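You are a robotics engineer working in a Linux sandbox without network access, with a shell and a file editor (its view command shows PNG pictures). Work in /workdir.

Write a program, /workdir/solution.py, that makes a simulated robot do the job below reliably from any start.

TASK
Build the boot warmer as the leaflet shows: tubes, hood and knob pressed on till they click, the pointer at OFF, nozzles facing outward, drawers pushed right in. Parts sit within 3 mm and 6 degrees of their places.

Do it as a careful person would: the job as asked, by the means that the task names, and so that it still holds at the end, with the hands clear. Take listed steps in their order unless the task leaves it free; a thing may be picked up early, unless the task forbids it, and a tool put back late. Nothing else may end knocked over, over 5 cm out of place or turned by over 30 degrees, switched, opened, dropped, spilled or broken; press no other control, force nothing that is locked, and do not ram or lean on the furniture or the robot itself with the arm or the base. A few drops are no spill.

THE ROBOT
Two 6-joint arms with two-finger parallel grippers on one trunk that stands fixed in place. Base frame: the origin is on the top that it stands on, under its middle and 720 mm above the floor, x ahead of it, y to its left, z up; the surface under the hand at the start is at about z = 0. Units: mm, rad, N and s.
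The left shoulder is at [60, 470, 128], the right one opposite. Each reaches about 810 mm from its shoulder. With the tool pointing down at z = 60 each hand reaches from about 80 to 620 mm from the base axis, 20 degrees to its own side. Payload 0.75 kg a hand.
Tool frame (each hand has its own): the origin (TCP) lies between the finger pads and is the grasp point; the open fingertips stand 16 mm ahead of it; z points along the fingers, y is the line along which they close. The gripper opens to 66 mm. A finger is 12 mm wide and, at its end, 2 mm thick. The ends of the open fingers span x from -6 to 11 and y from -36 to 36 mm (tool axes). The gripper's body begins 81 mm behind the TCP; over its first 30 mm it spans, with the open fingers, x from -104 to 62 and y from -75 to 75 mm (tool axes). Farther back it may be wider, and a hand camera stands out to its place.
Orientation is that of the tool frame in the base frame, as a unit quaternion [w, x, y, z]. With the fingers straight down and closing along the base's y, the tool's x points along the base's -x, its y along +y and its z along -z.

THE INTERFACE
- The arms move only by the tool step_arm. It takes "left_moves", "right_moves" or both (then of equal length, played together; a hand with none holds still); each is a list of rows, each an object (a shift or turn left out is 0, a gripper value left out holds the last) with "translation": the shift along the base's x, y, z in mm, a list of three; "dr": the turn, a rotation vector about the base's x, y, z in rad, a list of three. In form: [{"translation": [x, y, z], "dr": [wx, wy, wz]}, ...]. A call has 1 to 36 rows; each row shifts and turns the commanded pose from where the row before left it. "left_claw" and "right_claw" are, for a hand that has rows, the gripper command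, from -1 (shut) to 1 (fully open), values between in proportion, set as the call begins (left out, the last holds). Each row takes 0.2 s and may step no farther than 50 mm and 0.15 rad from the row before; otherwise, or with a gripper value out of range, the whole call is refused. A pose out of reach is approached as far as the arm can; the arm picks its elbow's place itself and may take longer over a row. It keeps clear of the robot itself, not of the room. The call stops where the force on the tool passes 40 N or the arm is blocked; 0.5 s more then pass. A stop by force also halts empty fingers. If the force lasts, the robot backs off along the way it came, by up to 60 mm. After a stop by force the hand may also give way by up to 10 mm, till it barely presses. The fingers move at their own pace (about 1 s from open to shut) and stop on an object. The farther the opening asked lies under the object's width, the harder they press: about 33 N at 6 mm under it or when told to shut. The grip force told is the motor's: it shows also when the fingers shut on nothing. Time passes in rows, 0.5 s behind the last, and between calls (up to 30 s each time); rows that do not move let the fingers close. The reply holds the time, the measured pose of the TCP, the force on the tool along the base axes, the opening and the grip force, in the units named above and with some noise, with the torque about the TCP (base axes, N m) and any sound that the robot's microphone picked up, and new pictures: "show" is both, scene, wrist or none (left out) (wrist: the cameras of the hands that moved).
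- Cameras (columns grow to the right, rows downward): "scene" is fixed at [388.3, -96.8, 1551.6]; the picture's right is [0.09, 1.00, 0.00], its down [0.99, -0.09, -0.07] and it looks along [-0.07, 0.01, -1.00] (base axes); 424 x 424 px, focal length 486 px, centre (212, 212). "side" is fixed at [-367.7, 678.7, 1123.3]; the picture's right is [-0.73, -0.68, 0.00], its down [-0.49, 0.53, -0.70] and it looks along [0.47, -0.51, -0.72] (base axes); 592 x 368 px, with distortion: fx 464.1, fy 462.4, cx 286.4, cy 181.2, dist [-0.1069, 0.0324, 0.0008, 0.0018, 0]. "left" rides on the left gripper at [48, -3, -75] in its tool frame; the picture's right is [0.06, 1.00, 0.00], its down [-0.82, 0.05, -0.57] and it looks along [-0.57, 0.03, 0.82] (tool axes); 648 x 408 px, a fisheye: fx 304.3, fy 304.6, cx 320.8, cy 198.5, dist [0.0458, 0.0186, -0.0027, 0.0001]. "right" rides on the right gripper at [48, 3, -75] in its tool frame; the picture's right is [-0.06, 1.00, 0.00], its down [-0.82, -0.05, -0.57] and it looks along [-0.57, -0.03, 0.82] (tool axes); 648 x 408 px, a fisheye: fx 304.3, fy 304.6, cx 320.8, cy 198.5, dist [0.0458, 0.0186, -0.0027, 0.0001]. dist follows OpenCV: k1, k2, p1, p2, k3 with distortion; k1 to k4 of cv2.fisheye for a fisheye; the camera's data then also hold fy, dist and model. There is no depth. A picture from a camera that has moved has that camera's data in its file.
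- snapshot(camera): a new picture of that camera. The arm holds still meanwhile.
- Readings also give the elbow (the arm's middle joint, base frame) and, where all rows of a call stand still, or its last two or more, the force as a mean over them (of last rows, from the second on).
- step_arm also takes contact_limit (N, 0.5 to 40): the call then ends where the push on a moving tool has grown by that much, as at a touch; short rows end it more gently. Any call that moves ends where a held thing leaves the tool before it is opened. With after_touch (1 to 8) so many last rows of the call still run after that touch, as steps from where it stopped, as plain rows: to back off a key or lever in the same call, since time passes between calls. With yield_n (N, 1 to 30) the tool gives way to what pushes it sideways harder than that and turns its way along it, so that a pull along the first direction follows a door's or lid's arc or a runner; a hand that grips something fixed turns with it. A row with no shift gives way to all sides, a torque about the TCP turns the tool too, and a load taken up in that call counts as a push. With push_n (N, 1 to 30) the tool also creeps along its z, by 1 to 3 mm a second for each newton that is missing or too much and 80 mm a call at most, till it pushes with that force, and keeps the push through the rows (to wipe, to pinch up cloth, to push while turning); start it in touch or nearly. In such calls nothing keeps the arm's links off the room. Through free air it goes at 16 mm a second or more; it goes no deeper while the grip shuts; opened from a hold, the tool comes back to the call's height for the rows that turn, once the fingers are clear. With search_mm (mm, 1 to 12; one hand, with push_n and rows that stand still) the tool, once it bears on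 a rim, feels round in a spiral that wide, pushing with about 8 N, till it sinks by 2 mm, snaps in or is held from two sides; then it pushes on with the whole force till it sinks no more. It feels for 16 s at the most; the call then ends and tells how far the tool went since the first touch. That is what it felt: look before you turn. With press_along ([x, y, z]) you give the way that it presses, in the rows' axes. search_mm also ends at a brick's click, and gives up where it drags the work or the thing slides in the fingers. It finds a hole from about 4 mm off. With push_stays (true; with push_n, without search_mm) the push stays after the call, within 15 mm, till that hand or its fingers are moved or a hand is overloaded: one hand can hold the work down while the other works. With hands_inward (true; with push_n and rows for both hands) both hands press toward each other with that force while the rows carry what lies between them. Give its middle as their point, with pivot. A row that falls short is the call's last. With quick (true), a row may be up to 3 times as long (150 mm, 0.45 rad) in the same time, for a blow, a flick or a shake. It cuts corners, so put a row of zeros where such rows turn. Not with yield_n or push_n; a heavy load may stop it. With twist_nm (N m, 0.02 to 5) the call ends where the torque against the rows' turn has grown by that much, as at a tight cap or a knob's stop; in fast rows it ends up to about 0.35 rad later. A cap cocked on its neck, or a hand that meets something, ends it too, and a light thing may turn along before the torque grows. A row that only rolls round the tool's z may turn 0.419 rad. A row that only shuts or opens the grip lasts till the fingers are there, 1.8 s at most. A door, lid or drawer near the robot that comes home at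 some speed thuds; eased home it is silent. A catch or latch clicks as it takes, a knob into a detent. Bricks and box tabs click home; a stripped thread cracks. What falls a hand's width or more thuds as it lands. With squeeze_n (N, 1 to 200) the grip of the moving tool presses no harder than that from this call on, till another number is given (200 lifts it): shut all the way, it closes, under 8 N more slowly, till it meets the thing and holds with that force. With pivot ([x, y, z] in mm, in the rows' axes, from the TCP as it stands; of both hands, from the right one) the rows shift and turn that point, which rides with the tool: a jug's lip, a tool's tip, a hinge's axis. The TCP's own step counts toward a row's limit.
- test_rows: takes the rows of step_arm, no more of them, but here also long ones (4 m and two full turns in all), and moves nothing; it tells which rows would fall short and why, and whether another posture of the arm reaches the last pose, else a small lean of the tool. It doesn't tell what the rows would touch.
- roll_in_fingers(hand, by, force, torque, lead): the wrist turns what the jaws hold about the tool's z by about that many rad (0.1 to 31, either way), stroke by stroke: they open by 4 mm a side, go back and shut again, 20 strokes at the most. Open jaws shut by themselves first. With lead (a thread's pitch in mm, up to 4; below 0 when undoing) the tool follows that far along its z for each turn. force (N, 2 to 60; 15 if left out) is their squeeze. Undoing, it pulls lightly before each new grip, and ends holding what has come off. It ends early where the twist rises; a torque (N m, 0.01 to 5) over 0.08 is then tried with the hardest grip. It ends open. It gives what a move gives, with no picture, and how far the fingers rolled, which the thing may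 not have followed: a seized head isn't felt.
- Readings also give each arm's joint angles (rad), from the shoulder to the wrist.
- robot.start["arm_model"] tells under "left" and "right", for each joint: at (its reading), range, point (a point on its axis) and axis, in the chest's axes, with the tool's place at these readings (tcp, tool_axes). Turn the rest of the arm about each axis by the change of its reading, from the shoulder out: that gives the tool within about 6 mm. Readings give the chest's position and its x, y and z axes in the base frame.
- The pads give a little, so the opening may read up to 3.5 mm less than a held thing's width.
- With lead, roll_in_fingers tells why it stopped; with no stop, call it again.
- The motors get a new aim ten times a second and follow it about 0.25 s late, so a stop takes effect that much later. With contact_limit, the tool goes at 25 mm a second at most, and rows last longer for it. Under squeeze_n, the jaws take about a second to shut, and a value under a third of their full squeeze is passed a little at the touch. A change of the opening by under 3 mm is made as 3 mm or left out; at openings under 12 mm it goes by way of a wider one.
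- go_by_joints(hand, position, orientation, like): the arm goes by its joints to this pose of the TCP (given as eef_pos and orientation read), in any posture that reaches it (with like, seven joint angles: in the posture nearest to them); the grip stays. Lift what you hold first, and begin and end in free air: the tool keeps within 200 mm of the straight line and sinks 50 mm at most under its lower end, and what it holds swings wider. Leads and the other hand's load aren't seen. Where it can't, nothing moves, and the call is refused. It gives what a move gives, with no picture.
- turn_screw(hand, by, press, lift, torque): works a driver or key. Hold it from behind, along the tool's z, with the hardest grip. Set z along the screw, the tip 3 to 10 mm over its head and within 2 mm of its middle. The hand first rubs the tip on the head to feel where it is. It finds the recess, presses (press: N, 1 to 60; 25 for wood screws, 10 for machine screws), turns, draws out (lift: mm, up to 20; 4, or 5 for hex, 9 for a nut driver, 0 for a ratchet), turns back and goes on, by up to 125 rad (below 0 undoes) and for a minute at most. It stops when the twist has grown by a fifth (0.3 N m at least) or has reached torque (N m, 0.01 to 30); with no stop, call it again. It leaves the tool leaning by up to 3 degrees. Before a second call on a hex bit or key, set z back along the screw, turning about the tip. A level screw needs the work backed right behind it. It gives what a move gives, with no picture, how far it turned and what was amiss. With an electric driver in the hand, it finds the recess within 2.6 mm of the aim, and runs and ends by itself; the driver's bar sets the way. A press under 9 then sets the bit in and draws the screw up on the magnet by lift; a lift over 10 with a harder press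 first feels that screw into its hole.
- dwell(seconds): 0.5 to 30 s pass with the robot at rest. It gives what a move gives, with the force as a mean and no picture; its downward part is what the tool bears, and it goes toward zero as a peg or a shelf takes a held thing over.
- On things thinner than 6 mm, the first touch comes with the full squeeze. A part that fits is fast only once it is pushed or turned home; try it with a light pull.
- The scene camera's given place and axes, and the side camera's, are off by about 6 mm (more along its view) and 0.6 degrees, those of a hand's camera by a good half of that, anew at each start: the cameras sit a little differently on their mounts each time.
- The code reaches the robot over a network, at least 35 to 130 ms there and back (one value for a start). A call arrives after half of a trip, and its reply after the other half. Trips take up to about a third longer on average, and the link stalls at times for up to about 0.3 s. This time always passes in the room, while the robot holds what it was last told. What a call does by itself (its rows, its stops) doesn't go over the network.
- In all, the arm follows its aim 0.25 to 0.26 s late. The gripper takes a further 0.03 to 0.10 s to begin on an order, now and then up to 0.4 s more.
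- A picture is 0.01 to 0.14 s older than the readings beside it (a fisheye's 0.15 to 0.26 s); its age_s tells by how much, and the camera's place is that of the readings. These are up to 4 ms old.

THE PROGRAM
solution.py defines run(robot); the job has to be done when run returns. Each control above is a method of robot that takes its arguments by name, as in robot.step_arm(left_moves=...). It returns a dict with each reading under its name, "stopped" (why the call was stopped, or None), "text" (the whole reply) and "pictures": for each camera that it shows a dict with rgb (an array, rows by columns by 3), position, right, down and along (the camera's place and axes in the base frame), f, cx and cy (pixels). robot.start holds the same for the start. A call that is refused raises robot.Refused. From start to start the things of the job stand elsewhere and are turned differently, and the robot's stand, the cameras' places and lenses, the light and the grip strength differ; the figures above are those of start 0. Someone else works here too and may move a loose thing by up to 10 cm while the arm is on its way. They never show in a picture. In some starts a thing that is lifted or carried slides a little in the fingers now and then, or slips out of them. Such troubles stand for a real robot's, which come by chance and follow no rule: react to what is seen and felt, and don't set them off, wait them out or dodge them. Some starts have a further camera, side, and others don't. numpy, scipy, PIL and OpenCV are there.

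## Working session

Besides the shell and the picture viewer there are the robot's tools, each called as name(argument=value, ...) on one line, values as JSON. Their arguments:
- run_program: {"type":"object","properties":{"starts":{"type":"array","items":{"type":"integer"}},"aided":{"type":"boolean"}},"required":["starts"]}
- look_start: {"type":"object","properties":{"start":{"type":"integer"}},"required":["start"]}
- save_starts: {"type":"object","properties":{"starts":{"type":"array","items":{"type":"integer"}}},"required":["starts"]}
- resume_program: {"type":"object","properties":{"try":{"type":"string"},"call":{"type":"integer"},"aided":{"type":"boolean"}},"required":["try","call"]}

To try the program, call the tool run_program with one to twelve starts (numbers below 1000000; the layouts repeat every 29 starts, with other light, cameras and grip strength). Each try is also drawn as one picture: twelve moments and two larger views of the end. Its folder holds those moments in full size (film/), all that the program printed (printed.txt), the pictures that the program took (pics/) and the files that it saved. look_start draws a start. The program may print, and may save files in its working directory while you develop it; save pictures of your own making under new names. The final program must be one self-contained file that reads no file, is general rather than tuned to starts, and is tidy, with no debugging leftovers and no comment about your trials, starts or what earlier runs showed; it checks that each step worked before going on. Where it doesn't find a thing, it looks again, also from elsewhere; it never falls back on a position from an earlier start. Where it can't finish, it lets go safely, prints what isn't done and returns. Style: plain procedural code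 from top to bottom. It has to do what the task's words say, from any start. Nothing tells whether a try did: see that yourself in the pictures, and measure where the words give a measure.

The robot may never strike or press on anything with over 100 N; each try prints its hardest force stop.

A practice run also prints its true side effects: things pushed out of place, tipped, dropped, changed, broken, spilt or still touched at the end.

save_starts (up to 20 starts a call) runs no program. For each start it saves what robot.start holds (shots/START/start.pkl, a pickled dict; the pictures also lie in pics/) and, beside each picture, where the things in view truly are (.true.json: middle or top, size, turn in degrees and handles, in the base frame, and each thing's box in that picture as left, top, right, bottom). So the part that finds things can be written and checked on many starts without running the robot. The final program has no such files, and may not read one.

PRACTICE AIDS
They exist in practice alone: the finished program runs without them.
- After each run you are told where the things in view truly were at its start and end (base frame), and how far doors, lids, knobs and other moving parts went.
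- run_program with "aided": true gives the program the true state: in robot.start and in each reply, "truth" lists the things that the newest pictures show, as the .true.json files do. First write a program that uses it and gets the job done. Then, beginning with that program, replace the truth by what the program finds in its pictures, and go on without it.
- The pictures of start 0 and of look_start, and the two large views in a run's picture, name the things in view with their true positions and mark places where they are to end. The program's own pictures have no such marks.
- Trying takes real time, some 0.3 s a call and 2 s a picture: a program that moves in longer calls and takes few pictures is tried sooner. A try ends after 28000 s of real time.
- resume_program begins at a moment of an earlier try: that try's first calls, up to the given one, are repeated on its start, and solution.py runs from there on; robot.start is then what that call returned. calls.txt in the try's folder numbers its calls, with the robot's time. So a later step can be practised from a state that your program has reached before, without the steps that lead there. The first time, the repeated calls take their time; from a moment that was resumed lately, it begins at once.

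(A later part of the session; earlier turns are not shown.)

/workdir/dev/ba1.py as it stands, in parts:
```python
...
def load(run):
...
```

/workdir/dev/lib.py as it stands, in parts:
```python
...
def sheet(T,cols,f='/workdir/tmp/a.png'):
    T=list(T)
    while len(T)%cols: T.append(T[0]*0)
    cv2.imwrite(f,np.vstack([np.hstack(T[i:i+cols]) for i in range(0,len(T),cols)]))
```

run_program(starts=[1,4,6,7,12,13,14,15,16,17,18,19], aided=true)

```text
start 1: the program ran to its end; ended at 198 s after 38 calls; force stops 0; side effects: none; picture: runs/012_start1/film.png
truly, at the start (base frame, mm): orange nozzle middle [439.0, 240.0, 49.0], turned 0.0 degrees; orange nozzle middle [298.0, -226.0, 30.0], turned 129.0 degrees; orange nozzle middle [453.0, 302.0, 24.0], turned 155.0 degrees; orange nozzle middle [439.0, -270.0, 49.0], turned 0.0 degrees; white filter cartridge middle [458.0, 147.0, 31.0], turned 102.0 degrees; blue drip drawer middle [174.0, 268.0, 19.0], turned 177.0 degrees; white filter cartridge middle [364.0, -281.0, 31.0], turned 36.0 degrees; blue drip drawer middle [184.0, -142.0, 20.0], turned -126.0 degrees; long air tube middle [450.0, 410.0, 89.0], turned -90.0 degrees; long air tube middle [419.0, -380.0, 25.0], turned -141.0 degrees; short air tube middle [385.0, 459.0, 22.0], turned 63.0 degrees; short air tube middle [319.0, -354.0, 27.0], turned -53.0 degrees; grey filter hood middle [219.0, 377.0, 25.0], turned 134.0 degrees; red timer knob middle [218.0, -304.0, 18.0], turned -52.0 degrees; boot warmer base middle [345.0, 25.0, 49.0], turned -90.0 degrees; beige work board middle [345.0, 25.0, 14.0], turned -90.0 degrees
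truly, at the end (base frame, mm): orange nozzle middle [439.0, 240.0, 49.0], turned 0.0 degrees; orange nozzle middle [298.0, -226.0, 30.0], turned 129.0 degrees; orange nozzle middle [453.0, 302.0, 24.0], turned 155.0 degrees; orange nozzle middle [439.0, -270.0, 49.0], turned 0.0 degrees; white filter cartridge middle [458.0, 147.0, 31.0], turned 102.0 degrees; blue drip drawer middle [174.0, 268.0, 19.0], turned 177.0 degrees; white filter cartridge middle [364.0, -281.0, 31.0], turned 36.0 degrees; blue drip drawer middle [184.0, -142.0, 20.0], turned -126.0 degrees; long air tube middle [450.0, 410.0, 89.0], turned -90.0 degrees; long air tube middle [419.0, -380.0, 25.0], turned -141.0 degrees; short air tube middle [385.0, 459.0, 22.0], turned 63.0 degrees; short air tube middle [319.0, -354.0, 27.0], turned -53.0 degrees; grey filter hood middle [219.0, 377.0, 25.0], turned 134.0 degrees; red timer knob middle [218.0, -304.0, 18.0], turned -52.0 degrees; leaflet middle [619.0, 410.0, 133.0], turned -90.0 degrees; leaflet middle [608.0, -294.0, 133.0], turned -88.0 degrees

start 4: the program ran to its end; ended at 186 s after 38 calls; force stops 0; side effects: none; picture: runs/012_start4/film.png
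truly, at the start (base frame, mm): orange nozzle middle [405.0, 219.0, 26.0], turned 44.0 degrees; orange nozzle middle [420.0, -115.0, 30.0], turned -18.0 degrees; orange nozzle middle [438.0, 341.0, 22.0], turned 68.0 degrees; orange nozzle middle [433.0, -242.0, 21.0], turned -22.0 degrees; white filter cartridge middle [118.0, 348.0, 10.0], turned 57.0 degrees; blue drip drawer middle [111.0, 244.0, 18.0], turned 154.0 degrees; white filter cartridge middle [251.0, -447.0, 22.0], turned -157.0 degrees; blue drip drawer middle [186.0, -196.0, 22.0], turned 158.0 degrees; long air tube middle [400.0, 410.0, 89.0], turned -90.0 degrees; long air tube middle [390.0, -501.0, 17.0], turned 178.0 degrees; short air tube middle [333.0, 336.0, 27.0], turned -11.0 degrees; short air tube middle [325.0, -360.0, 59.0], turned -90.0 degrees; grey filter hood middle [238.0, 440.0, 25.0], turned 66.0 degrees; red timer knob middle [284.0, -292.0, 18.0], turned 22.0 degrees; boot warmer base middle [295.0, 25.0, 49.0], turned -90.0 degrees; beige work board middle [295.0, 25.0, 14.0], turned -90.0 degrees
truly, at the end (base frame, mm): orange nozzle middle [405.0, 219.0, 26.0], turned 44.0 degrees; orange nozzle middle [420.0, -115.0, 30.0], turned -18.0 degrees; orange nozzle middle [438.0, 341.0, 22.0], turned 68.0 degrees; orange nozzle middle [433.0, -242.0, 21.0], turned -22.0 degrees; white filter cartridge middle [118.0, 348.0, 10.0], turned 57.0 degrees; blue drip drawer middle [111.0, 244.0, 18.0], turned 154.0 degrees; white filter cartridge middle [251.0, -447.0, 22.0], turned -157.0 degrees; blue drip drawer middle [186.0, -196.0, 22.0], turned 158.0 degrees; long air tube middle [400.0, 410.0, 89.0], turned -90.0 degrees; long air tube middle [390.0, -501.0, 17.0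], turned 178.0 degrees; short air tube middle [333.0, 336.0, 27.0], turned -11.0 degrees; short air tube middle [325.0, -360.0, 59.0], turned -90.0 degrees; grey filter hood middle [238.0, 440.0, 25.0], turned 66.0 degrees; red timer knob middle [284.0, -292.0, 18.0], turned 22.0 degrees; leaflet middle [569.0, 410.0, 133.0], turned -90.0 degrees; leaflet middle [570.0, -352.0, 133.0], turned -90.0 degrees

start 6: the program ran to its end; ended at 193 s after 38 calls; force stops 0; side effects: none; picture: runs/012_start6/film.png
truly, at the start (base frame, mm): orange nozzle middle [503.0, 185.0, 20.0], turned 151.0 degrees; orange nozzle middle [378.0, -170.0, 24.0], turned 112.0 degrees; orange nozzle middle [499.0, 317.0, 20.0], turned 138.0 degrees; orange nozzle middle [464.0, -291.0, 24.0], turned -65.0 degrees; white filter cartridge middle [409.0, 407.0, 31.0], turned -97.0 degrees; blue drip drawer middle [226.0, 248.0, 22.0], turned -81.0 degrees; white filter cartridge middle [353.0, -309.0, 31.0], turned -4.0 degrees; blue drip drawer middle [224.0, -175.0, 22.0], turned 103.0 degrees; long air tube middle [479.0, 455.0, 24.0], turned 33.0 degrees; long air tube middle [454.0, -402.0, 24.0], turned -100.0 degrees; short air tube middle [308.0, 396.0, 27.0], turned 25.0 degrees; short air tube middle [339.0, -379.0, 26.0], turned -144.0 degrees; grey filter hood middle [228.0, 387.0, 25.0], turned 95.0 degrees; red timer knob middle [132.0, -210.0, 9.0], turned -132.0 degrees; boot warmer base middle [345.0, 25.0, 49.0], turned -90.0 degrees; beige work board middle [345.0, 25.0, 14.0], turned -90.0 degrees
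truly, at the end (base frame, mm): orange nozzle middle [503.0, 185.0, 20.0], turned 151.0 degrees; orange nozzle middle [378.0, -170.0, 24.0], turned 112.0 degrees; orange nozzle middle [499.0, 317.0, 20.0], turned 138.0 degrees; orange nozzle middle [464.0, -291.0, 24.0], turned -65.0 degrees; white filter cartridge middle [409.0, 407.0, 31.0], turned -97.0 degrees; blue drip drawer middle [226.0, 248.0, 22.0], turned -81.0 degrees; white filter cartridge middle [353.0, -309.0, 31.0], turned -4.0 degrees; blue drip drawer middle [224.0, -175.0, 22.0], turned 103.0 degrees; long air tube middle [479.0, 455.0, 24.0], turned 33.0 degrees; long air tube middle [454.0, -402.0, 24.0], turned -100.0 degrees; short air tube middle [308.0, 396.0, 27.0], turned 25.0 degrees; short air tube middle [339.0, -379.0, 26.0], turned -144.0 degrees; grey filter hood middle [228.0, 387.0, 25.0], turned 95.0 degrees; red timer knob middle [132.0, -210.0, 9.0], turned -132.0 degrees; leaflet middle [619.0, -360.0, 133.0], turned -90.0 degrees; leaflet middle [619.0, 410.0, 133.0], turned -90.0 degrees

start 7: the program ran to its end; ended at 185 s after 36 calls; force stops 0; side effects: none; picture: runs/012_start7/film.png
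truly, at the start (base frame, mm): orange nozzle middle [439.0, 189.0, 49.0], turned 0.0 degrees; orange nozzle middle [432.0, -184.0, 24.0], turned -114.0 degrees; orange nozzle middle [435.0, 233.0, 24.0], turned 39.0 degrees; orange nozzle middle [439.0, -320.0, 49.0], turned 0.0 degrees; white filter cartridge middle [312.0, 255.0, 31.0], turned -60.0 degrees; blue drip drawer middle [123.0, 66.0, 13.0], turned 60.0 degrees; white filter cartridge middle [325.0, -290.0, 31.0], turned 104.0 degrees; blue drip drawer middle [188.0, -183.0, 20.0], turned 158.0 degrees; long air tube middle [400.0, 311.0, 27.0], turned 48.0 degrees; long air tube middle [346.0, -402.0, 51.0], turned -101.0 degrees; short air tube middle [323.0, 361.0, 27.0], turned -37.0 degrees; short air tube middle [320.0, -440.0, 25.0], turned -167.0 degrees; grey filter hood middle [233.0, 374.0, 25.0], turned 41.0 degrees; red timer knob middle [282.0, -387.0, 18.0], turned -43.0 degrees; boot warmer base middle [345.0, -25.0, 49.0], turned -90.0 degrees; beige work board middle [345.0, -25.0, 14.0], turned -90.0 degrees
truly, at the end (base frame, mm): orange nozzle middle [439.0, 189.0, 49.0], turned 0.0 degrees; orange nozzle middle [432.0, -184.0, 24.0], turned -114.0 degrees; orange nozzle middle [435.0, 233.0, 24.0], turned 39.0 degrees; orange nozzle middle [439.0, -320.0, 49.0], turned 0.0 degrees; white filter cartridge middle [312.0, 255.0, 31.0], turned -60.0 degrees; blue drip drawer middle [123.0, 66.0, 13.0], turned 60.0 degrees; white filter cartridge middle [325.0, -290.0, 31.0], turned 104.0 degrees; blue drip drawer middle [188.0, -183.0, 20.0], turned 158.0 degrees; long air tube middle [400.0, 311.0, 27.0], turned 48.0 degrees; long air tube middle [346.0, -402.0, 51.0], turned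 -101.0 degrees; short air tube middle [323.0, 361.0, 27.0], turned -37.0 degrees; short air tube middle [320.0, -440.0, 25.0], turned -167.0 degrees; grey filter hood middle [233.0, 374.0, 25.0], turned 41.0 degrees; red timer knob middle [282.0, -387.0, 18.0], turned -43.0 degrees; leaflet middle [619.0, -410.0, 133.0], turned -90.0 degrees; leaflet middle [619.0, 360.0, 133.0], turned -90.0 degrees

start 12: the program ran to its end; ended at 184 s after 39 calls; force stops 0; side effects: none; picture: runs/012_start12/film.png
truly, at the start (base frame, mm): orange nozzle middle [444.0, 133.0, 24.0], turned -48.0 degrees; orange nozzle middle [439.0, -240.0, 49.0], turned 0.0 degrees; orange nozzle middle [394.0, 221.0, 24.0], turned 156.0 degrees; orange nozzle middle [486.0, -354.0, 40.0], turned -11.0 degrees; white filter cartridge middle [336.0, 304.0, 31.0], turned -131.0 degrees; blue drip drawer middle [142.0, -24.0, 13.0], turned 63.0 degrees; white filter cartridge middle [270.0, -369.0, 31.0], turned 67.0 degrees; blue drip drawer middle [196.0, -250.0, 22.0], turned 64.0 degrees; long air tube middle [419.0, 380.0, 25.0], turned -14.0 degrees; long air tube middle [491.0, -434.0, 24.0], turned -17.0 degrees; short air tube middle [277.0, 511.0, 18.0], turned 120.0 degrees; short air tube middle [344.0, -501.0, 18.0], turned -177.0 degrees; grey filter hood middle [182.0, 267.0, 22.0], turned -152.0 degrees; red timer knob middle [193.0, -378.0, 15.0], turned -93.0 degrees; boot warmer base middle [345.0, -25.0, 49.0], turned -90.0 degrees; beige work board middle [345.0, -25.0, 14.0], turned -90.0 degrees
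truly, at the end (base frame, mm): orange nozzle middle [444.0, 133.0, 24.0], turned -48.0 degrees; orange nozzle middle [439.0, -240.0, 49.0], turned 0.0 degrees; orange nozzle middle [394.0, 221.0, 24.0], turned 156.0 degrees; orange nozzle middle [486.0, -354.0, 40.0], turned -11.0 degrees; white filter cartridge middle [336.0, 304.0, 31.0], turned -131.0 degrees; blue drip drawer middle [142.0, -24.0, 13.0], turned 63.0 degrees; white filter cartridge middle [270.0, -369.0, 31.0], turned 67.0 degrees; blue drip drawer middle [196.0, -250.0, 22.0], turned 64.0 degrees; long air tube middle [419.0, 380.0, 25.0], turned -14.0 degrees; long air tube middle [491.0, -434.0, 24.0], turned -17.0 degrees; short air tube middle [277.0, 511.0, 18.0], turned 120.0 degrees; short air tube middle [344.0, -501.0, 18.0], turned -177.0 degrees; grey filter hood middle [182.0, 267.0, 22.0], turned -152.0 degrees; red timer knob middle [193.0, -378.0, 15.0], turned -93.0 degrees; leaflet middle [619.0, -410.0, 133.0], turned -90.0 degrees; leaflet middle [619.0, 360.0, 133.0], turned -90.0 degrees

start 13: the program ran to its end; ended at 165 s after 38 calls; force stops 0; side effects: none; picture: runs/012_start13/film.png
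truly, at the start (base frame, mm): orange nozzle middle [439.0, 190.0, 49.0], turned 0.0 degrees; orange nozzle middle [505.0, -123.0, 17.0], turned 142.0 degrees; orange nozzle middle [446.0, 290.0, 24.0], turned -152.0 degrees; orange nozzle middle [500.0, -311.0, 20.0], turned 134.0 degrees; white filter cartridge middle [278.0, 226.0, 31.0], turned 99.0 degrees; blue drip drawer middle [201.0, 108.0, 22.0], turned -75.0 degrees; white filter cartridge middle [350.0, -284.0, 31.0], turned -179.0 degrees; blue drip drawer middle [219.0, -217.0, 22.0], turned -163.0 degrees; long air tube middle [400.0, 396.0, 24.0], turned 175.0 degrees; long air tube middle [458.0, -463.0, 22.0], turned -70.0 degrees; short air tube middle [334.0, 350.0, 27.0], turned 171.0 degrees; short air tube middle [311.0, -462.0, 24.0], turned -156.0 degrees; grey filter hood middle [185.0, 321.0, 22.0], turned 5.0 degrees; red timer knob middle [240.0, -370.0, 18.0], turned -125.0 degrees; boot warmer base middle [345.0, -25.0, 49.0], turned -90.0 degrees; beige work board middle [345.0, -25.0, 14.0], turned -90.0 degrees
truly, at the end (base frame, mm): orange nozzle middle [439.0, 190.0, 49.0], turned 0.0 degrees; orange nozzle middle [505.0, -123.0, 17.0], turned 142.0 degrees; orange nozzle middle [446.0, 290.0, 24.0], turned -152.0 degrees; orange nozzle middle [500.0, -311.0, 20.0], turned 134.0 degrees; white filter cartridge middle [278.0, 226.0, 31.0], turned 99.0 degrees; blue drip drawer middle [201.0, 108.0, 22.0], turned -75.0 degrees; white filter cartridge middle [350.0, -284.0, 31.0], turned -179.0 degrees; blue drip drawer middle [219.0, -217.0, 22.0], turned -163.0 degrees; long air tube middle [400.0, 396.0, 24.0], turned 175.0 degrees; long air tube middle [458.0, -463.0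, 22.0], turned -70.0 degrees; short air tube middle [334.0, 350.0, 27.0], turned 171.0 degrees; short air tube middle [311.0, -462.0, 24.0], turned -156.0 degrees; grey filter hood middle [185.0, 321.0, 22.0], turned 5.0 degrees; red timer knob middle [240.0, -370.0, 18.0], turned -125.0 degrees; leaflet middle [619.0, 360.0, 133.0], turned -90.0 degrees; leaflet middle [619.0, -410.0, 133.0], turned -90.0 degrees

start 14: the program ran to its end; ended at 181 s after 35 calls; force stops 0; side effects: none; picture: runs/012_start14/film.png
truly, at the start (base frame, mm): orange nozzle middle [453.0, 187.0, 30.0], turned 161.0 degrees; orange nozzle middle [337.0, -169.0, 24.0], turned 46.0 degrees; orange nozzle middle [486.0, 314.0, 25.0], turned -18.0 degrees; orange nozzle middle [439.0, -270.0, 49.0], turned 0.0 degrees; white filter cartridge middle [380.0, 290.0, 31.0], turned -81.0 degrees; blue drip drawer middle [175.0, 221.0, 18.0], turned -90.0 degrees; white filter cartridge middle [237.0, -308.0, 31.0], turned -82.0 degrees; blue drip drawer middle [259.0, -177.0, 22.0], turned 140.0 degrees; long air tube middle [450.0, 410.0, 89.0], turned -90.0 degrees; long air tube middle [463.0, -414.0, 22.0], turned -64.0 degrees; short air tube middle [336.0, 344.0, 27.0], turned -66.0 degrees; short air tube middle [293.0, -416.0, 22.0], turned -11.0 degrees; grey filter hood middle [266.0, 425.0, 25.0], turned -99.0 degrees; red timer knob middle [150.0, -213.0, 9.0], turned 43.0 degrees; boot warmer base middle [345.0, 25.0, 49.0], turned -90.0 degrees; beige work board middle [345.0, 25.0, 14.0], turned -90.0 degrees
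truly, at the end (base frame, mm): orange nozzle middle [453.0, 187.0, 30.0], turned 161.0 degrees; orange nozzle middle [337.0, -169.0, 24.0], turned 46.0 degrees; orange nozzle middle [486.0, 314.0, 25.0], turned -18.0 degrees; orange nozzle middle [439.0, -270.0, 49.0], turned 0.0 degrees; white filter cartridge middle [380.0, 290.0, 31.0], turned -81.0 degrees; blue drip drawer middle [175.0, 221.0, 18.0], turned -90.0 degrees; white filter cartridge middle [237.0, -308.0, 31.0], turned -82.0 degrees; blue drip drawer middle [259.0, -177.0, 22.0], turned 140.0 degrees; long air tube middle [450.0, 410.0, 89.0], turned -90.0 degrees; long air tube middle [463.0, -414.0, 22.0], turned -64.0 degrees; short air tube middle [336.0, 344.0, 27.0], turned -66.0 degrees; short air tube middle [293.0, -416.0, 22.0], turned -11.0 degrees; grey filter hood middle [266.0, 425.0, 25.0], turned -99.0 degrees; red timer knob middle [150.0, -213.0, 9.0], turned 43.0 degrees; leaflet middle [619.0, 410.0, 133.0], turned -90.0 degrees; leaflet middle [619.0, -360.0, 133.0], turned -90.0 degrees

start 15: the program ran to its end; ended at 170 s after 38 calls; force stops 0; side effects: none; picture: runs/012_start15/film.png
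truly, at the start (base frame, mm): orange nozzle middle [439.0, 240.0, 49.0], turned 0.0 degrees; orange nozzle middle [379.0, -156.0, 24.0], turned -4.0 degrees; orange nozzle middle [388.0, 290.0, 24.0], turned -80.0 degrees; orange nozzle middle [500.0, -287.0, 21.0], turned 138.0 degrees; white filter cartridge middle [330.0, 357.0, 31.0], turned 1.0 degrees; blue drip drawer middle [190.0, 229.0, 20.0], turned 114.0 degrees; white filter cartridge middle [228.0, -441.0, 22.0], turned 118.0 degrees; blue drip drawer middle [196.0, -165.0, 22.0], turned -99.0 degrees; long air tube middle [453.0, 481.0, 17.0], turned 59.0 degrees; long air tube middle [425.0, -398.0, 25.0], turned -103.0 degrees; short air tube middle [311.0, 450.0, 24.0], turned 9.0 degrees; short air tube middle [292.0, -348.0, 27.0], turned 105.0 degrees; grey filter hood middle [240.0, 375.0, 25.0], turned 0.0 degrees; red timer knob middle [212.0, -306.0, 18.0], turned -3.0 degrees; boot warmer base middle [345.0, 25.0, 49.0], turned -90.0 degrees; beige work board middle [345.0, 25.0, 14.0], turned -90.0 degrees
truly, at the end (base frame, mm): orange nozzle middle [439.0, 240.0, 49.0], turned 0.0 degrees; orange nozzle middle [379.0, -156.0, 24.0], turned -4.0 degrees; orange nozzle middle [388.0, 290.0, 24.0], turned -80.0 degrees; orange nozzle middle [500.0, -287.0, 21.0], turned 138.0 degrees; white filter cartridge middle [330.0, 357.0, 31.0], turned 1.0 degrees; blue drip drawer middle [190.0, 229.0, 20.0], turned 114.0 degrees; white filter cartridge middle [228.0, -441.0, 22.0], turned 118.0 degrees; blue drip drawer middle [196.0, -165.0, 22.0], turned -99.0 degrees; long air tube middle [453.0, 481.0, 17.0], turned 59.0 degrees; long air tube middle [425.0, -398.0, 25.0], turned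 -103.0 degrees; short air tube middle [311.0, 450.0, 24.0], turned 9.0 degrees; short air tube middle [292.0, -348.0, 27.0], turned 105.0 degrees; grey filter hood middle [240.0, 375.0, 25.0], turned 0.0 degrees; red timer knob middle [212.0, -306.0, 18.0], turned -3.0 degrees; leaflet middle [619.0, 410.0, 133.0], turned -90.0 degrees; leaflet middle [615.0, -333.0, 133.0], turned -92.0 degrees

start 16: the program did not end by itself; ended at 147 s after 33 calls; force stops 0; side effects: none; picture: runs/012_start16/film.png
truly, at the start (base frame, mm): orange nozzle middle [503.0, 147.0, 21.0], turned -132.0 degrees; orange nozzle middle [486.0, -229.0, 20.0], turned -94.0 degrees; orange nozzle middle [439.0, 270.0, 49.0], turned 0.0 degrees; orange nozzle middle [485.0, -359.0, 21.0], turned 19.0 degrees; white filter cartridge middle [526.0, 84.0, 10.0], turned 33.0 degrees; blue drip drawer middle [220.0, 205.0, 22.0], turned -114.0 degrees; white filter cartridge middle [238.0, -422.0, 31.0], turned 166.0 degrees; blue drip drawer middle [254.0, -238.0, 22.0], turned -172.0 degrees; long air tube middle [396.0, 494.0, 17.0], turned -4.0 degrees; long air tube middle [450.0, -410.0, 89.0], turned -90.0 degrees; short air tube middle [323.0, 336.0, 27.0], turned -38.0 degrees; short air tube middle [343.0, -487.0, 18.0], turned -123.0 degrees; grey filter hood middle [196.0, 338.0, 24.0], turned -41.0 degrees; red timer knob middle [156.0, -343.0, 9.0], turned 106.0 degrees; boot warmer base middle [345.0, -25.0, 49.0], turned -90.0 degrees; beige work board middle [345.0, -25.0, 14.0], turned -90.0 degrees
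truly, at the end (base frame, mm): orange nozzle middle [503.0, 147.0, 21.0], turned -132.0 degrees; orange nozzle middle [486.0, -229.0, 20.0], turned -94.0 degrees; orange nozzle middle [439.0, 270.0, 49.0], turned 0.0 degrees; orange nozzle middle [485.0, -359.0, 21.0], turned 19.0 degrees; white filter cartridge middle [526.0, 84.0, 10.0], turned 33.0 degrees; blue drip drawer middle [220.0, 205.0, 22.0], turned -114.0 degrees; white filter cartridge middle [238.0, -422.0, 31.0], turned 166.0 degrees; blue drip drawer middle [254.0, -238.0, 22.0], turned -172.0 degrees; long air tube middle [396.0, 494.0, 17.0], turned -4.0 degrees; long air tube middle [450.0, -410.0, 89.0], turned -90.0 degrees; short air tube middle [323.0, 336.0, 27.0], turned -38.0 degrees; short air tube middle [343.0, -487.0, 18.0], turned -123.0 degrees; grey filter hood middle [196.0, 338.0, 24.0], turned -41.0 degrees; red timer knob middle [156.0, -343.0, 9.0], turned 106.0 degrees; boot warmer base middle [345.0, -25.0, 49.0], turned -90.0 degrees; beige work board middle [345.0, -25.0, 14.0], turned -90.0 degrees

start 17: the program ran to its end; ended at 202 s after 40 calls; force stops 0; side effects: none; picture: runs/012_start17/film.png
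truly, at the start (base frame, mm): orange nozzle middle [389.0, 240.0, 49.0], turned 0.0 degrees; orange nozzle middle [322.0, -183.0, 24.0], turned 39.0 degrees; orange nozzle middle [436.0, 306.0, 21.0], turned 13.0 degrees; orange nozzle middle [406.0, -278.0, 26.0], turned -85.0 degrees; white filter cartridge middle [134.0, 341.0, 27.0], turned 154.0 degrees; blue drip drawer middle [190.0, 263.0, 22.0], turned 127.0 degrees; white filter cartridge middle [88.0, -330.0, 22.0], turned -39.0 degrees; blue drip drawer middle [140.0, -150.0, 21.0], turned -154.0 degrees; long air tube middle [400.0, 410.0, 89.0], turned -90.0 degrees; long air tube middle [400.0, -360.0, 89.0], turned -90.0 degrees; short air tube middle [309.0, 461.0, 23.0], turned 103.0 degrees; short air tube middle [272.0, -365.0, 27.0], turned 23.0 degrees; grey filter hood middle [231.0, 435.0, 25.0], turned 160.0 degrees; red timer knob middle [229.0, -297.0, 18.0], turned 61.0 degrees; boot warmer base middle [295.0, 25.0, 49.0], turned -90.0 degrees; beige work board middle [295.0, 25.0, 14.0], turned -90.0 degrees
truly, at the end (base frame, mm): orange nozzle middle [389.0, 240.0, 49.0], turned 0.0 degrees; orange nozzle middle [322.0, -183.0, 24.0], turned 39.0 degrees; orange nozzle middle [436.0, 306.0, 21.0], turned 13.0 degrees; orange nozzle middle [406.0, -278.0, 26.0], turned -85.0 degrees; white filter cartridge middle [134.0, 341.0, 27.0], turned 154.0 degrees; blue drip drawer middle [190.0, 263.0, 22.0], turned 127.0 degrees; white filter cartridge middle [88.0, -330.0, 22.0], turned -39.0 degrees; blue drip drawer middle [140.0, -150.0, 21.0], turned -154.0 degrees; long air tube middle [400.0, 410.0, 89.0], turned -90.0 degrees; long air tube middle [400.0, -360.0, 89.0],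 turned -90.0 degrees; short air tube middle [309.0, 461.0, 23.0], turned 103.0 degrees; short air tube middle [272.0, -365.0, 27.0], turned 23.0 degrees; grey filter hood middle [231.0, 435.0, 25.0], turned 160.0 degrees; red timer knob middle [229.0, -297.0, 18.0], turned 61.0 degrees; leaflet middle [569.0, -360.0, 133.0], turned -90.0 degrees; leaflet middle [569.0, 410.0, 133.0], turned -90.0 degrees

start 18: the program did not end by itself; ended at 133 s after 31 calls; force stops 0; side effects: none; picture: runs/012_start18/film.png
truly, at the start (base frame, mm): orange nozzle middle [439.0, 140.0, 49.0], turned 0.0 degrees; orange nozzle middle [357.0, -363.0, 30.0], turned 176.0 degrees; orange nozzle middle [439.0, 220.0, 49.0], turned 0.0 degrees; orange nozzle middle [410.0, -415.0, 24.0], turned 113.0 degrees; white filter cartridge middle [355.0, 375.0, 10.0], turned 1.0 degrees; blue drip drawer middle [295.0, 155.0, 22.0], turned -4.0 degrees; white filter cartridge middle [395.0, -539.0, 22.0], turned -66.0 degrees; blue drip drawer middle [188.0, -279.0, 20.0], turned 38.0 degrees; long air tube middle [450.0, 310.0, 89.0], turned -90.0 degrees; long air tube middle [475.0, -493.0, 25.0], turned -180.0 degrees; short air tube middle [349.0, 252.0, 27.0], turned -150.0 degrees; short air tube middle [342.0, -472.0, 26.0], turned -5.0 degrees; grey filter hood middle [236.0, 348.0, 23.0], turned 77.0 degrees; red timer knob middle [240.0, -420.0, 18.0], turned -125.0 degrees; boot warmer base middle [345.0, -75.0, 49.0], turned -90.0 degrees; leaflet middle [619.0, 310.0, 133.0], turned -90.0 degrees
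truly, at the end (base frame, mm): orange nozzle middle [439.0, 140.0, 49.0], turned 0.0 degrees; orange nozzle middle [357.0, -363.0, 30.0], turned 176.0 degrees; orange nozzle middle [439.0, 220.0, 49.0], turned 0.0 degrees; orange nozzle middle [410.0, -415.0, 24.0], turned 113.0 degrees; white filter cartridge middle [355.0, 375.0, 10.0], turned 1.0 degrees; blue drip drawer middle [295.0, 155.0, 22.0], turned -4.0 degrees; white filter cartridge middle [395.0, -539.0, 22.0], turned -66.0 degrees; blue drip drawer middle [188.0, -279.0, 20.0], turned 38.0 degrees; long air tube middle [450.0, 310.0, 89.0], turned -90.0 degrees; long air tube middle [475.0, -493.0, 25.0], turned -180.0 degrees; short air tube middle [349.0, 252.0, 27.0], turned -150.0 degrees; short air tube middle [342.0, -472.0, 26.0], turned -5.0 degrees; grey filter hood middle [236.0, 348.0, 23.0], turned 77.0 degrees; red timer knob middle [240.0, -420.0, 18.0], turned -125.0 degrees; boot warmer base middle [345.0, -75.0, 49.0], turned -90.0 degrees; beige work board middle [345.0, -75.0, 14.0], turned -90.0 degrees

start 19: the program ran to its end; ended at 188 s after 38 calls; force stops 0; side effects: none; picture: runs/012_start19/film.png
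truly, at the start (base frame, mm): orange nozzle middle [370.0, 294.0, 24.0], turned 144.0 degrees; orange nozzle middle [456.0, -175.0, 30.0], turned -153.0 degrees; orange nozzle middle [455.0, 307.0, 24.0], turned -145.0 degrees; orange nozzle middle [439.0, -320.0, 49.0], turned 0.0 degrees; white filter cartridge middle [251.0, 283.0, 31.0], turned 12.0 degrees; blue drip drawer middle [167.0, 183.0, 18.0], turned -70.0 degrees; white filter cartridge middle [300.0, -498.0, 22.0], turned -161.0 degrees; blue drip drawer middle [192.0, -194.0, 21.0], turned -60.0 degrees; long air tube middle [450.0, 360.0, 89.0], turned -91.0 degrees; long air tube middle [450.0, -410.0, 89.0], turned -90.0 degrees; short air tube middle [306.0, 455.0, 18.0], turned 87.0 degrees; short air tube middle [385.0, -457.0, 24.0], turned -133.0 degrees; grey filter hood middle [202.0, 372.0, 21.0], turned -29.0 degrees; red timer knob middle [201.0, -365.0, 18.0], turned 41.0 degrees; boot warmer base middle [345.0, -25.0, 49.0], turned -90.0 degrees; beige work board middle [345.0, -25.0, 14.0], turned -90.0 degrees
truly, at the end (base frame, mm): orange nozzle middle [370.0, 294.0, 24.0], turned 144.0 degrees; orange nozzle middle [456.0, -175.0, 30.0], turned -153.0 degrees; orange nozzle middle [455.0, 307.0, 24.0], turned -145.0 degrees; orange nozzle middle [439.0, -320.0, 49.0], turned 0.0 degrees; white filter cartridge middle [251.0, 283.0, 31.0], turned 12.0 degrees; blue drip drawer middle [167.0, 183.0, 18.0], turned -70.0 degrees; white filter cartridge middle [300.0, -498.0, 22.0], turned -161.0 degrees; blue drip drawer middle [192.0, -194.0, 21.0], turned -60.0 degrees; long air tube middle [450.0, 360.0, 89.0], turned -91.0 degrees; long air tube middle [450.0, -410.0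, 89.0], turned -90.0 degrees; short air tube middle [306.0, 455.0, 18.0], turned 87.0 degrees; short air tube middle [385.0, -457.0, 24.0], turned -133.0 degrees; grey filter hood middle [202.0, 372.0, 21.0], turned -29.0 degrees; red timer knob middle [201.0, -365.0, 18.0], turned 41.0 degrees; leaflet middle [608.0, -391.0, 133.0], turned -89.0 degrees; leaflet middle [619.0, 360.0, 133.0], turned -90.0 degrees
```

```bash
cd /workdir; tail -3 runs/012_start16/printed.txt; ls runs/012_start16; dmesg 2>/dev/null | tail -3; cat > tmp/u2.py <<'E'
import pickle,json
for s in (1,15,19,6):
    res,log=pickle.load(open(f'runs/012_start{s}/log.pkl','rb')); last=None
    print(s,[(t['centre'],t['yaw'],t['size']) for f in('scene','side') for t in json.load(open(f'shots/{s}/pics/000_{f}.true.json'))['things'] if 'leaflet' in t['name'] and t['centre'][1]<0])
    for i,(n,k,r) in enumerate(log):
        L=[(t['centre'],t['yaw']) for t in r.get('truth',[]) if 'leaflet' in t['name'] and t['centre'][1]<0]
        if L and L!=last: print('  ',i+1,r.get('time'),L,r.get('right_eef_pos'),r.get('left_eef_pos')); last=L
E
python3 tmp/u2.py; cat runs/012_start7/out.txt runs/012_start14/out.txt | cut -c1-200
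```

```text
calls.txt
film
film.png
out.txt
pics
printed.txt
solution.py
1 []
   2 7.6 [([608.0, -294.0, 133.0], -88.0)] [393.2, -366.1, 383.2] [391.4, 369.2, 386.9]
15 []
   2 7.5 [([615.0, -333.0, 133.0], -92.0)] [392.7, -367.1, 383.4] [393.1, 368.9, 384.7]
19 []
   2 6.6 [([608.0, -391.0, 133.0], -89.0)] [392.3, -367.2, 383.2] [392.9, 367.7, 384.7]
6 []
   2 7.4 [([619.0, -360.0, 133.0], -90.0)] [391.7, -366.9, 384.5] [392.1, 370.1, 385.1]
left 15 t 77.0 [ 0.4 -0.1 -0.3 -1.8 -2.8 -1.6] [-296.2  496.6  127.8] [ -0.2   0.2   0.6 -26.4  18.   -0.2]
right 15 t 180.9 [0.1 0.2 0.  0.5 0.3 2.4] [-283.3 -446.1  127.6] [ 0.1 -0.2  0.1 -7.8 15.4 -0.4]
left 16 t 86.3 [-0.1 -0.5  0.6 -0.5  1.   2.6] [-279.3  445.1  128.1] [-0.1  0.2 -0.2 16.9  6.   0.1]
right 11 t 148.2 [ 0.4  0.4 -0.6 -4.7 -1.2 -1.8] [-291.5 -492.3  126.5] [-0.1 -0.1  0.6 -5.   8.8 -1.5]
```

```bash
cd /workdir; cat > tmp/u3.py <<'E'
exec(open('dev/lib.py').read())
T=[]
for s in (1,15,19):
    res,log=pickle.load(open(f'runs/012_start{s}/log.pkl','rb'))
    T.append(pickle.load(open(f'shots/{s}/start.pkl','rb'))['pictures']['scene']['rgb'][...,::-1]); T.append(cv2.imdecode(log[-1][2]['pictures']['scene']['rgb'],1)[...,::-1])
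sheet(T[0::2]+T[1::2],3)
E
python3 tmp/u3.py; python3 - <<'E'
import pickle,json,glob
for s in range(29):
    L={(tuple(t['centre']),t['yaw']) for f in glob.glob(f'/workdir/shots/{s}/pics/*.true.json') for t in json.load(open(f))['things'] if 'leaflet' in t['name']}
    if L: print(s,L,end=';')
E
```

```text
8 {((619.0, 360.0, 133.0), -90.0)};9 {((619.0, -410.0, 133.0), -90.0), ((619.0, 360.0, 133.0), -90.0)};11 {((619.0, 310.0, 133.0), -90.0)};18 {((619.0, 310.0, 133.0), -90.0)};
```

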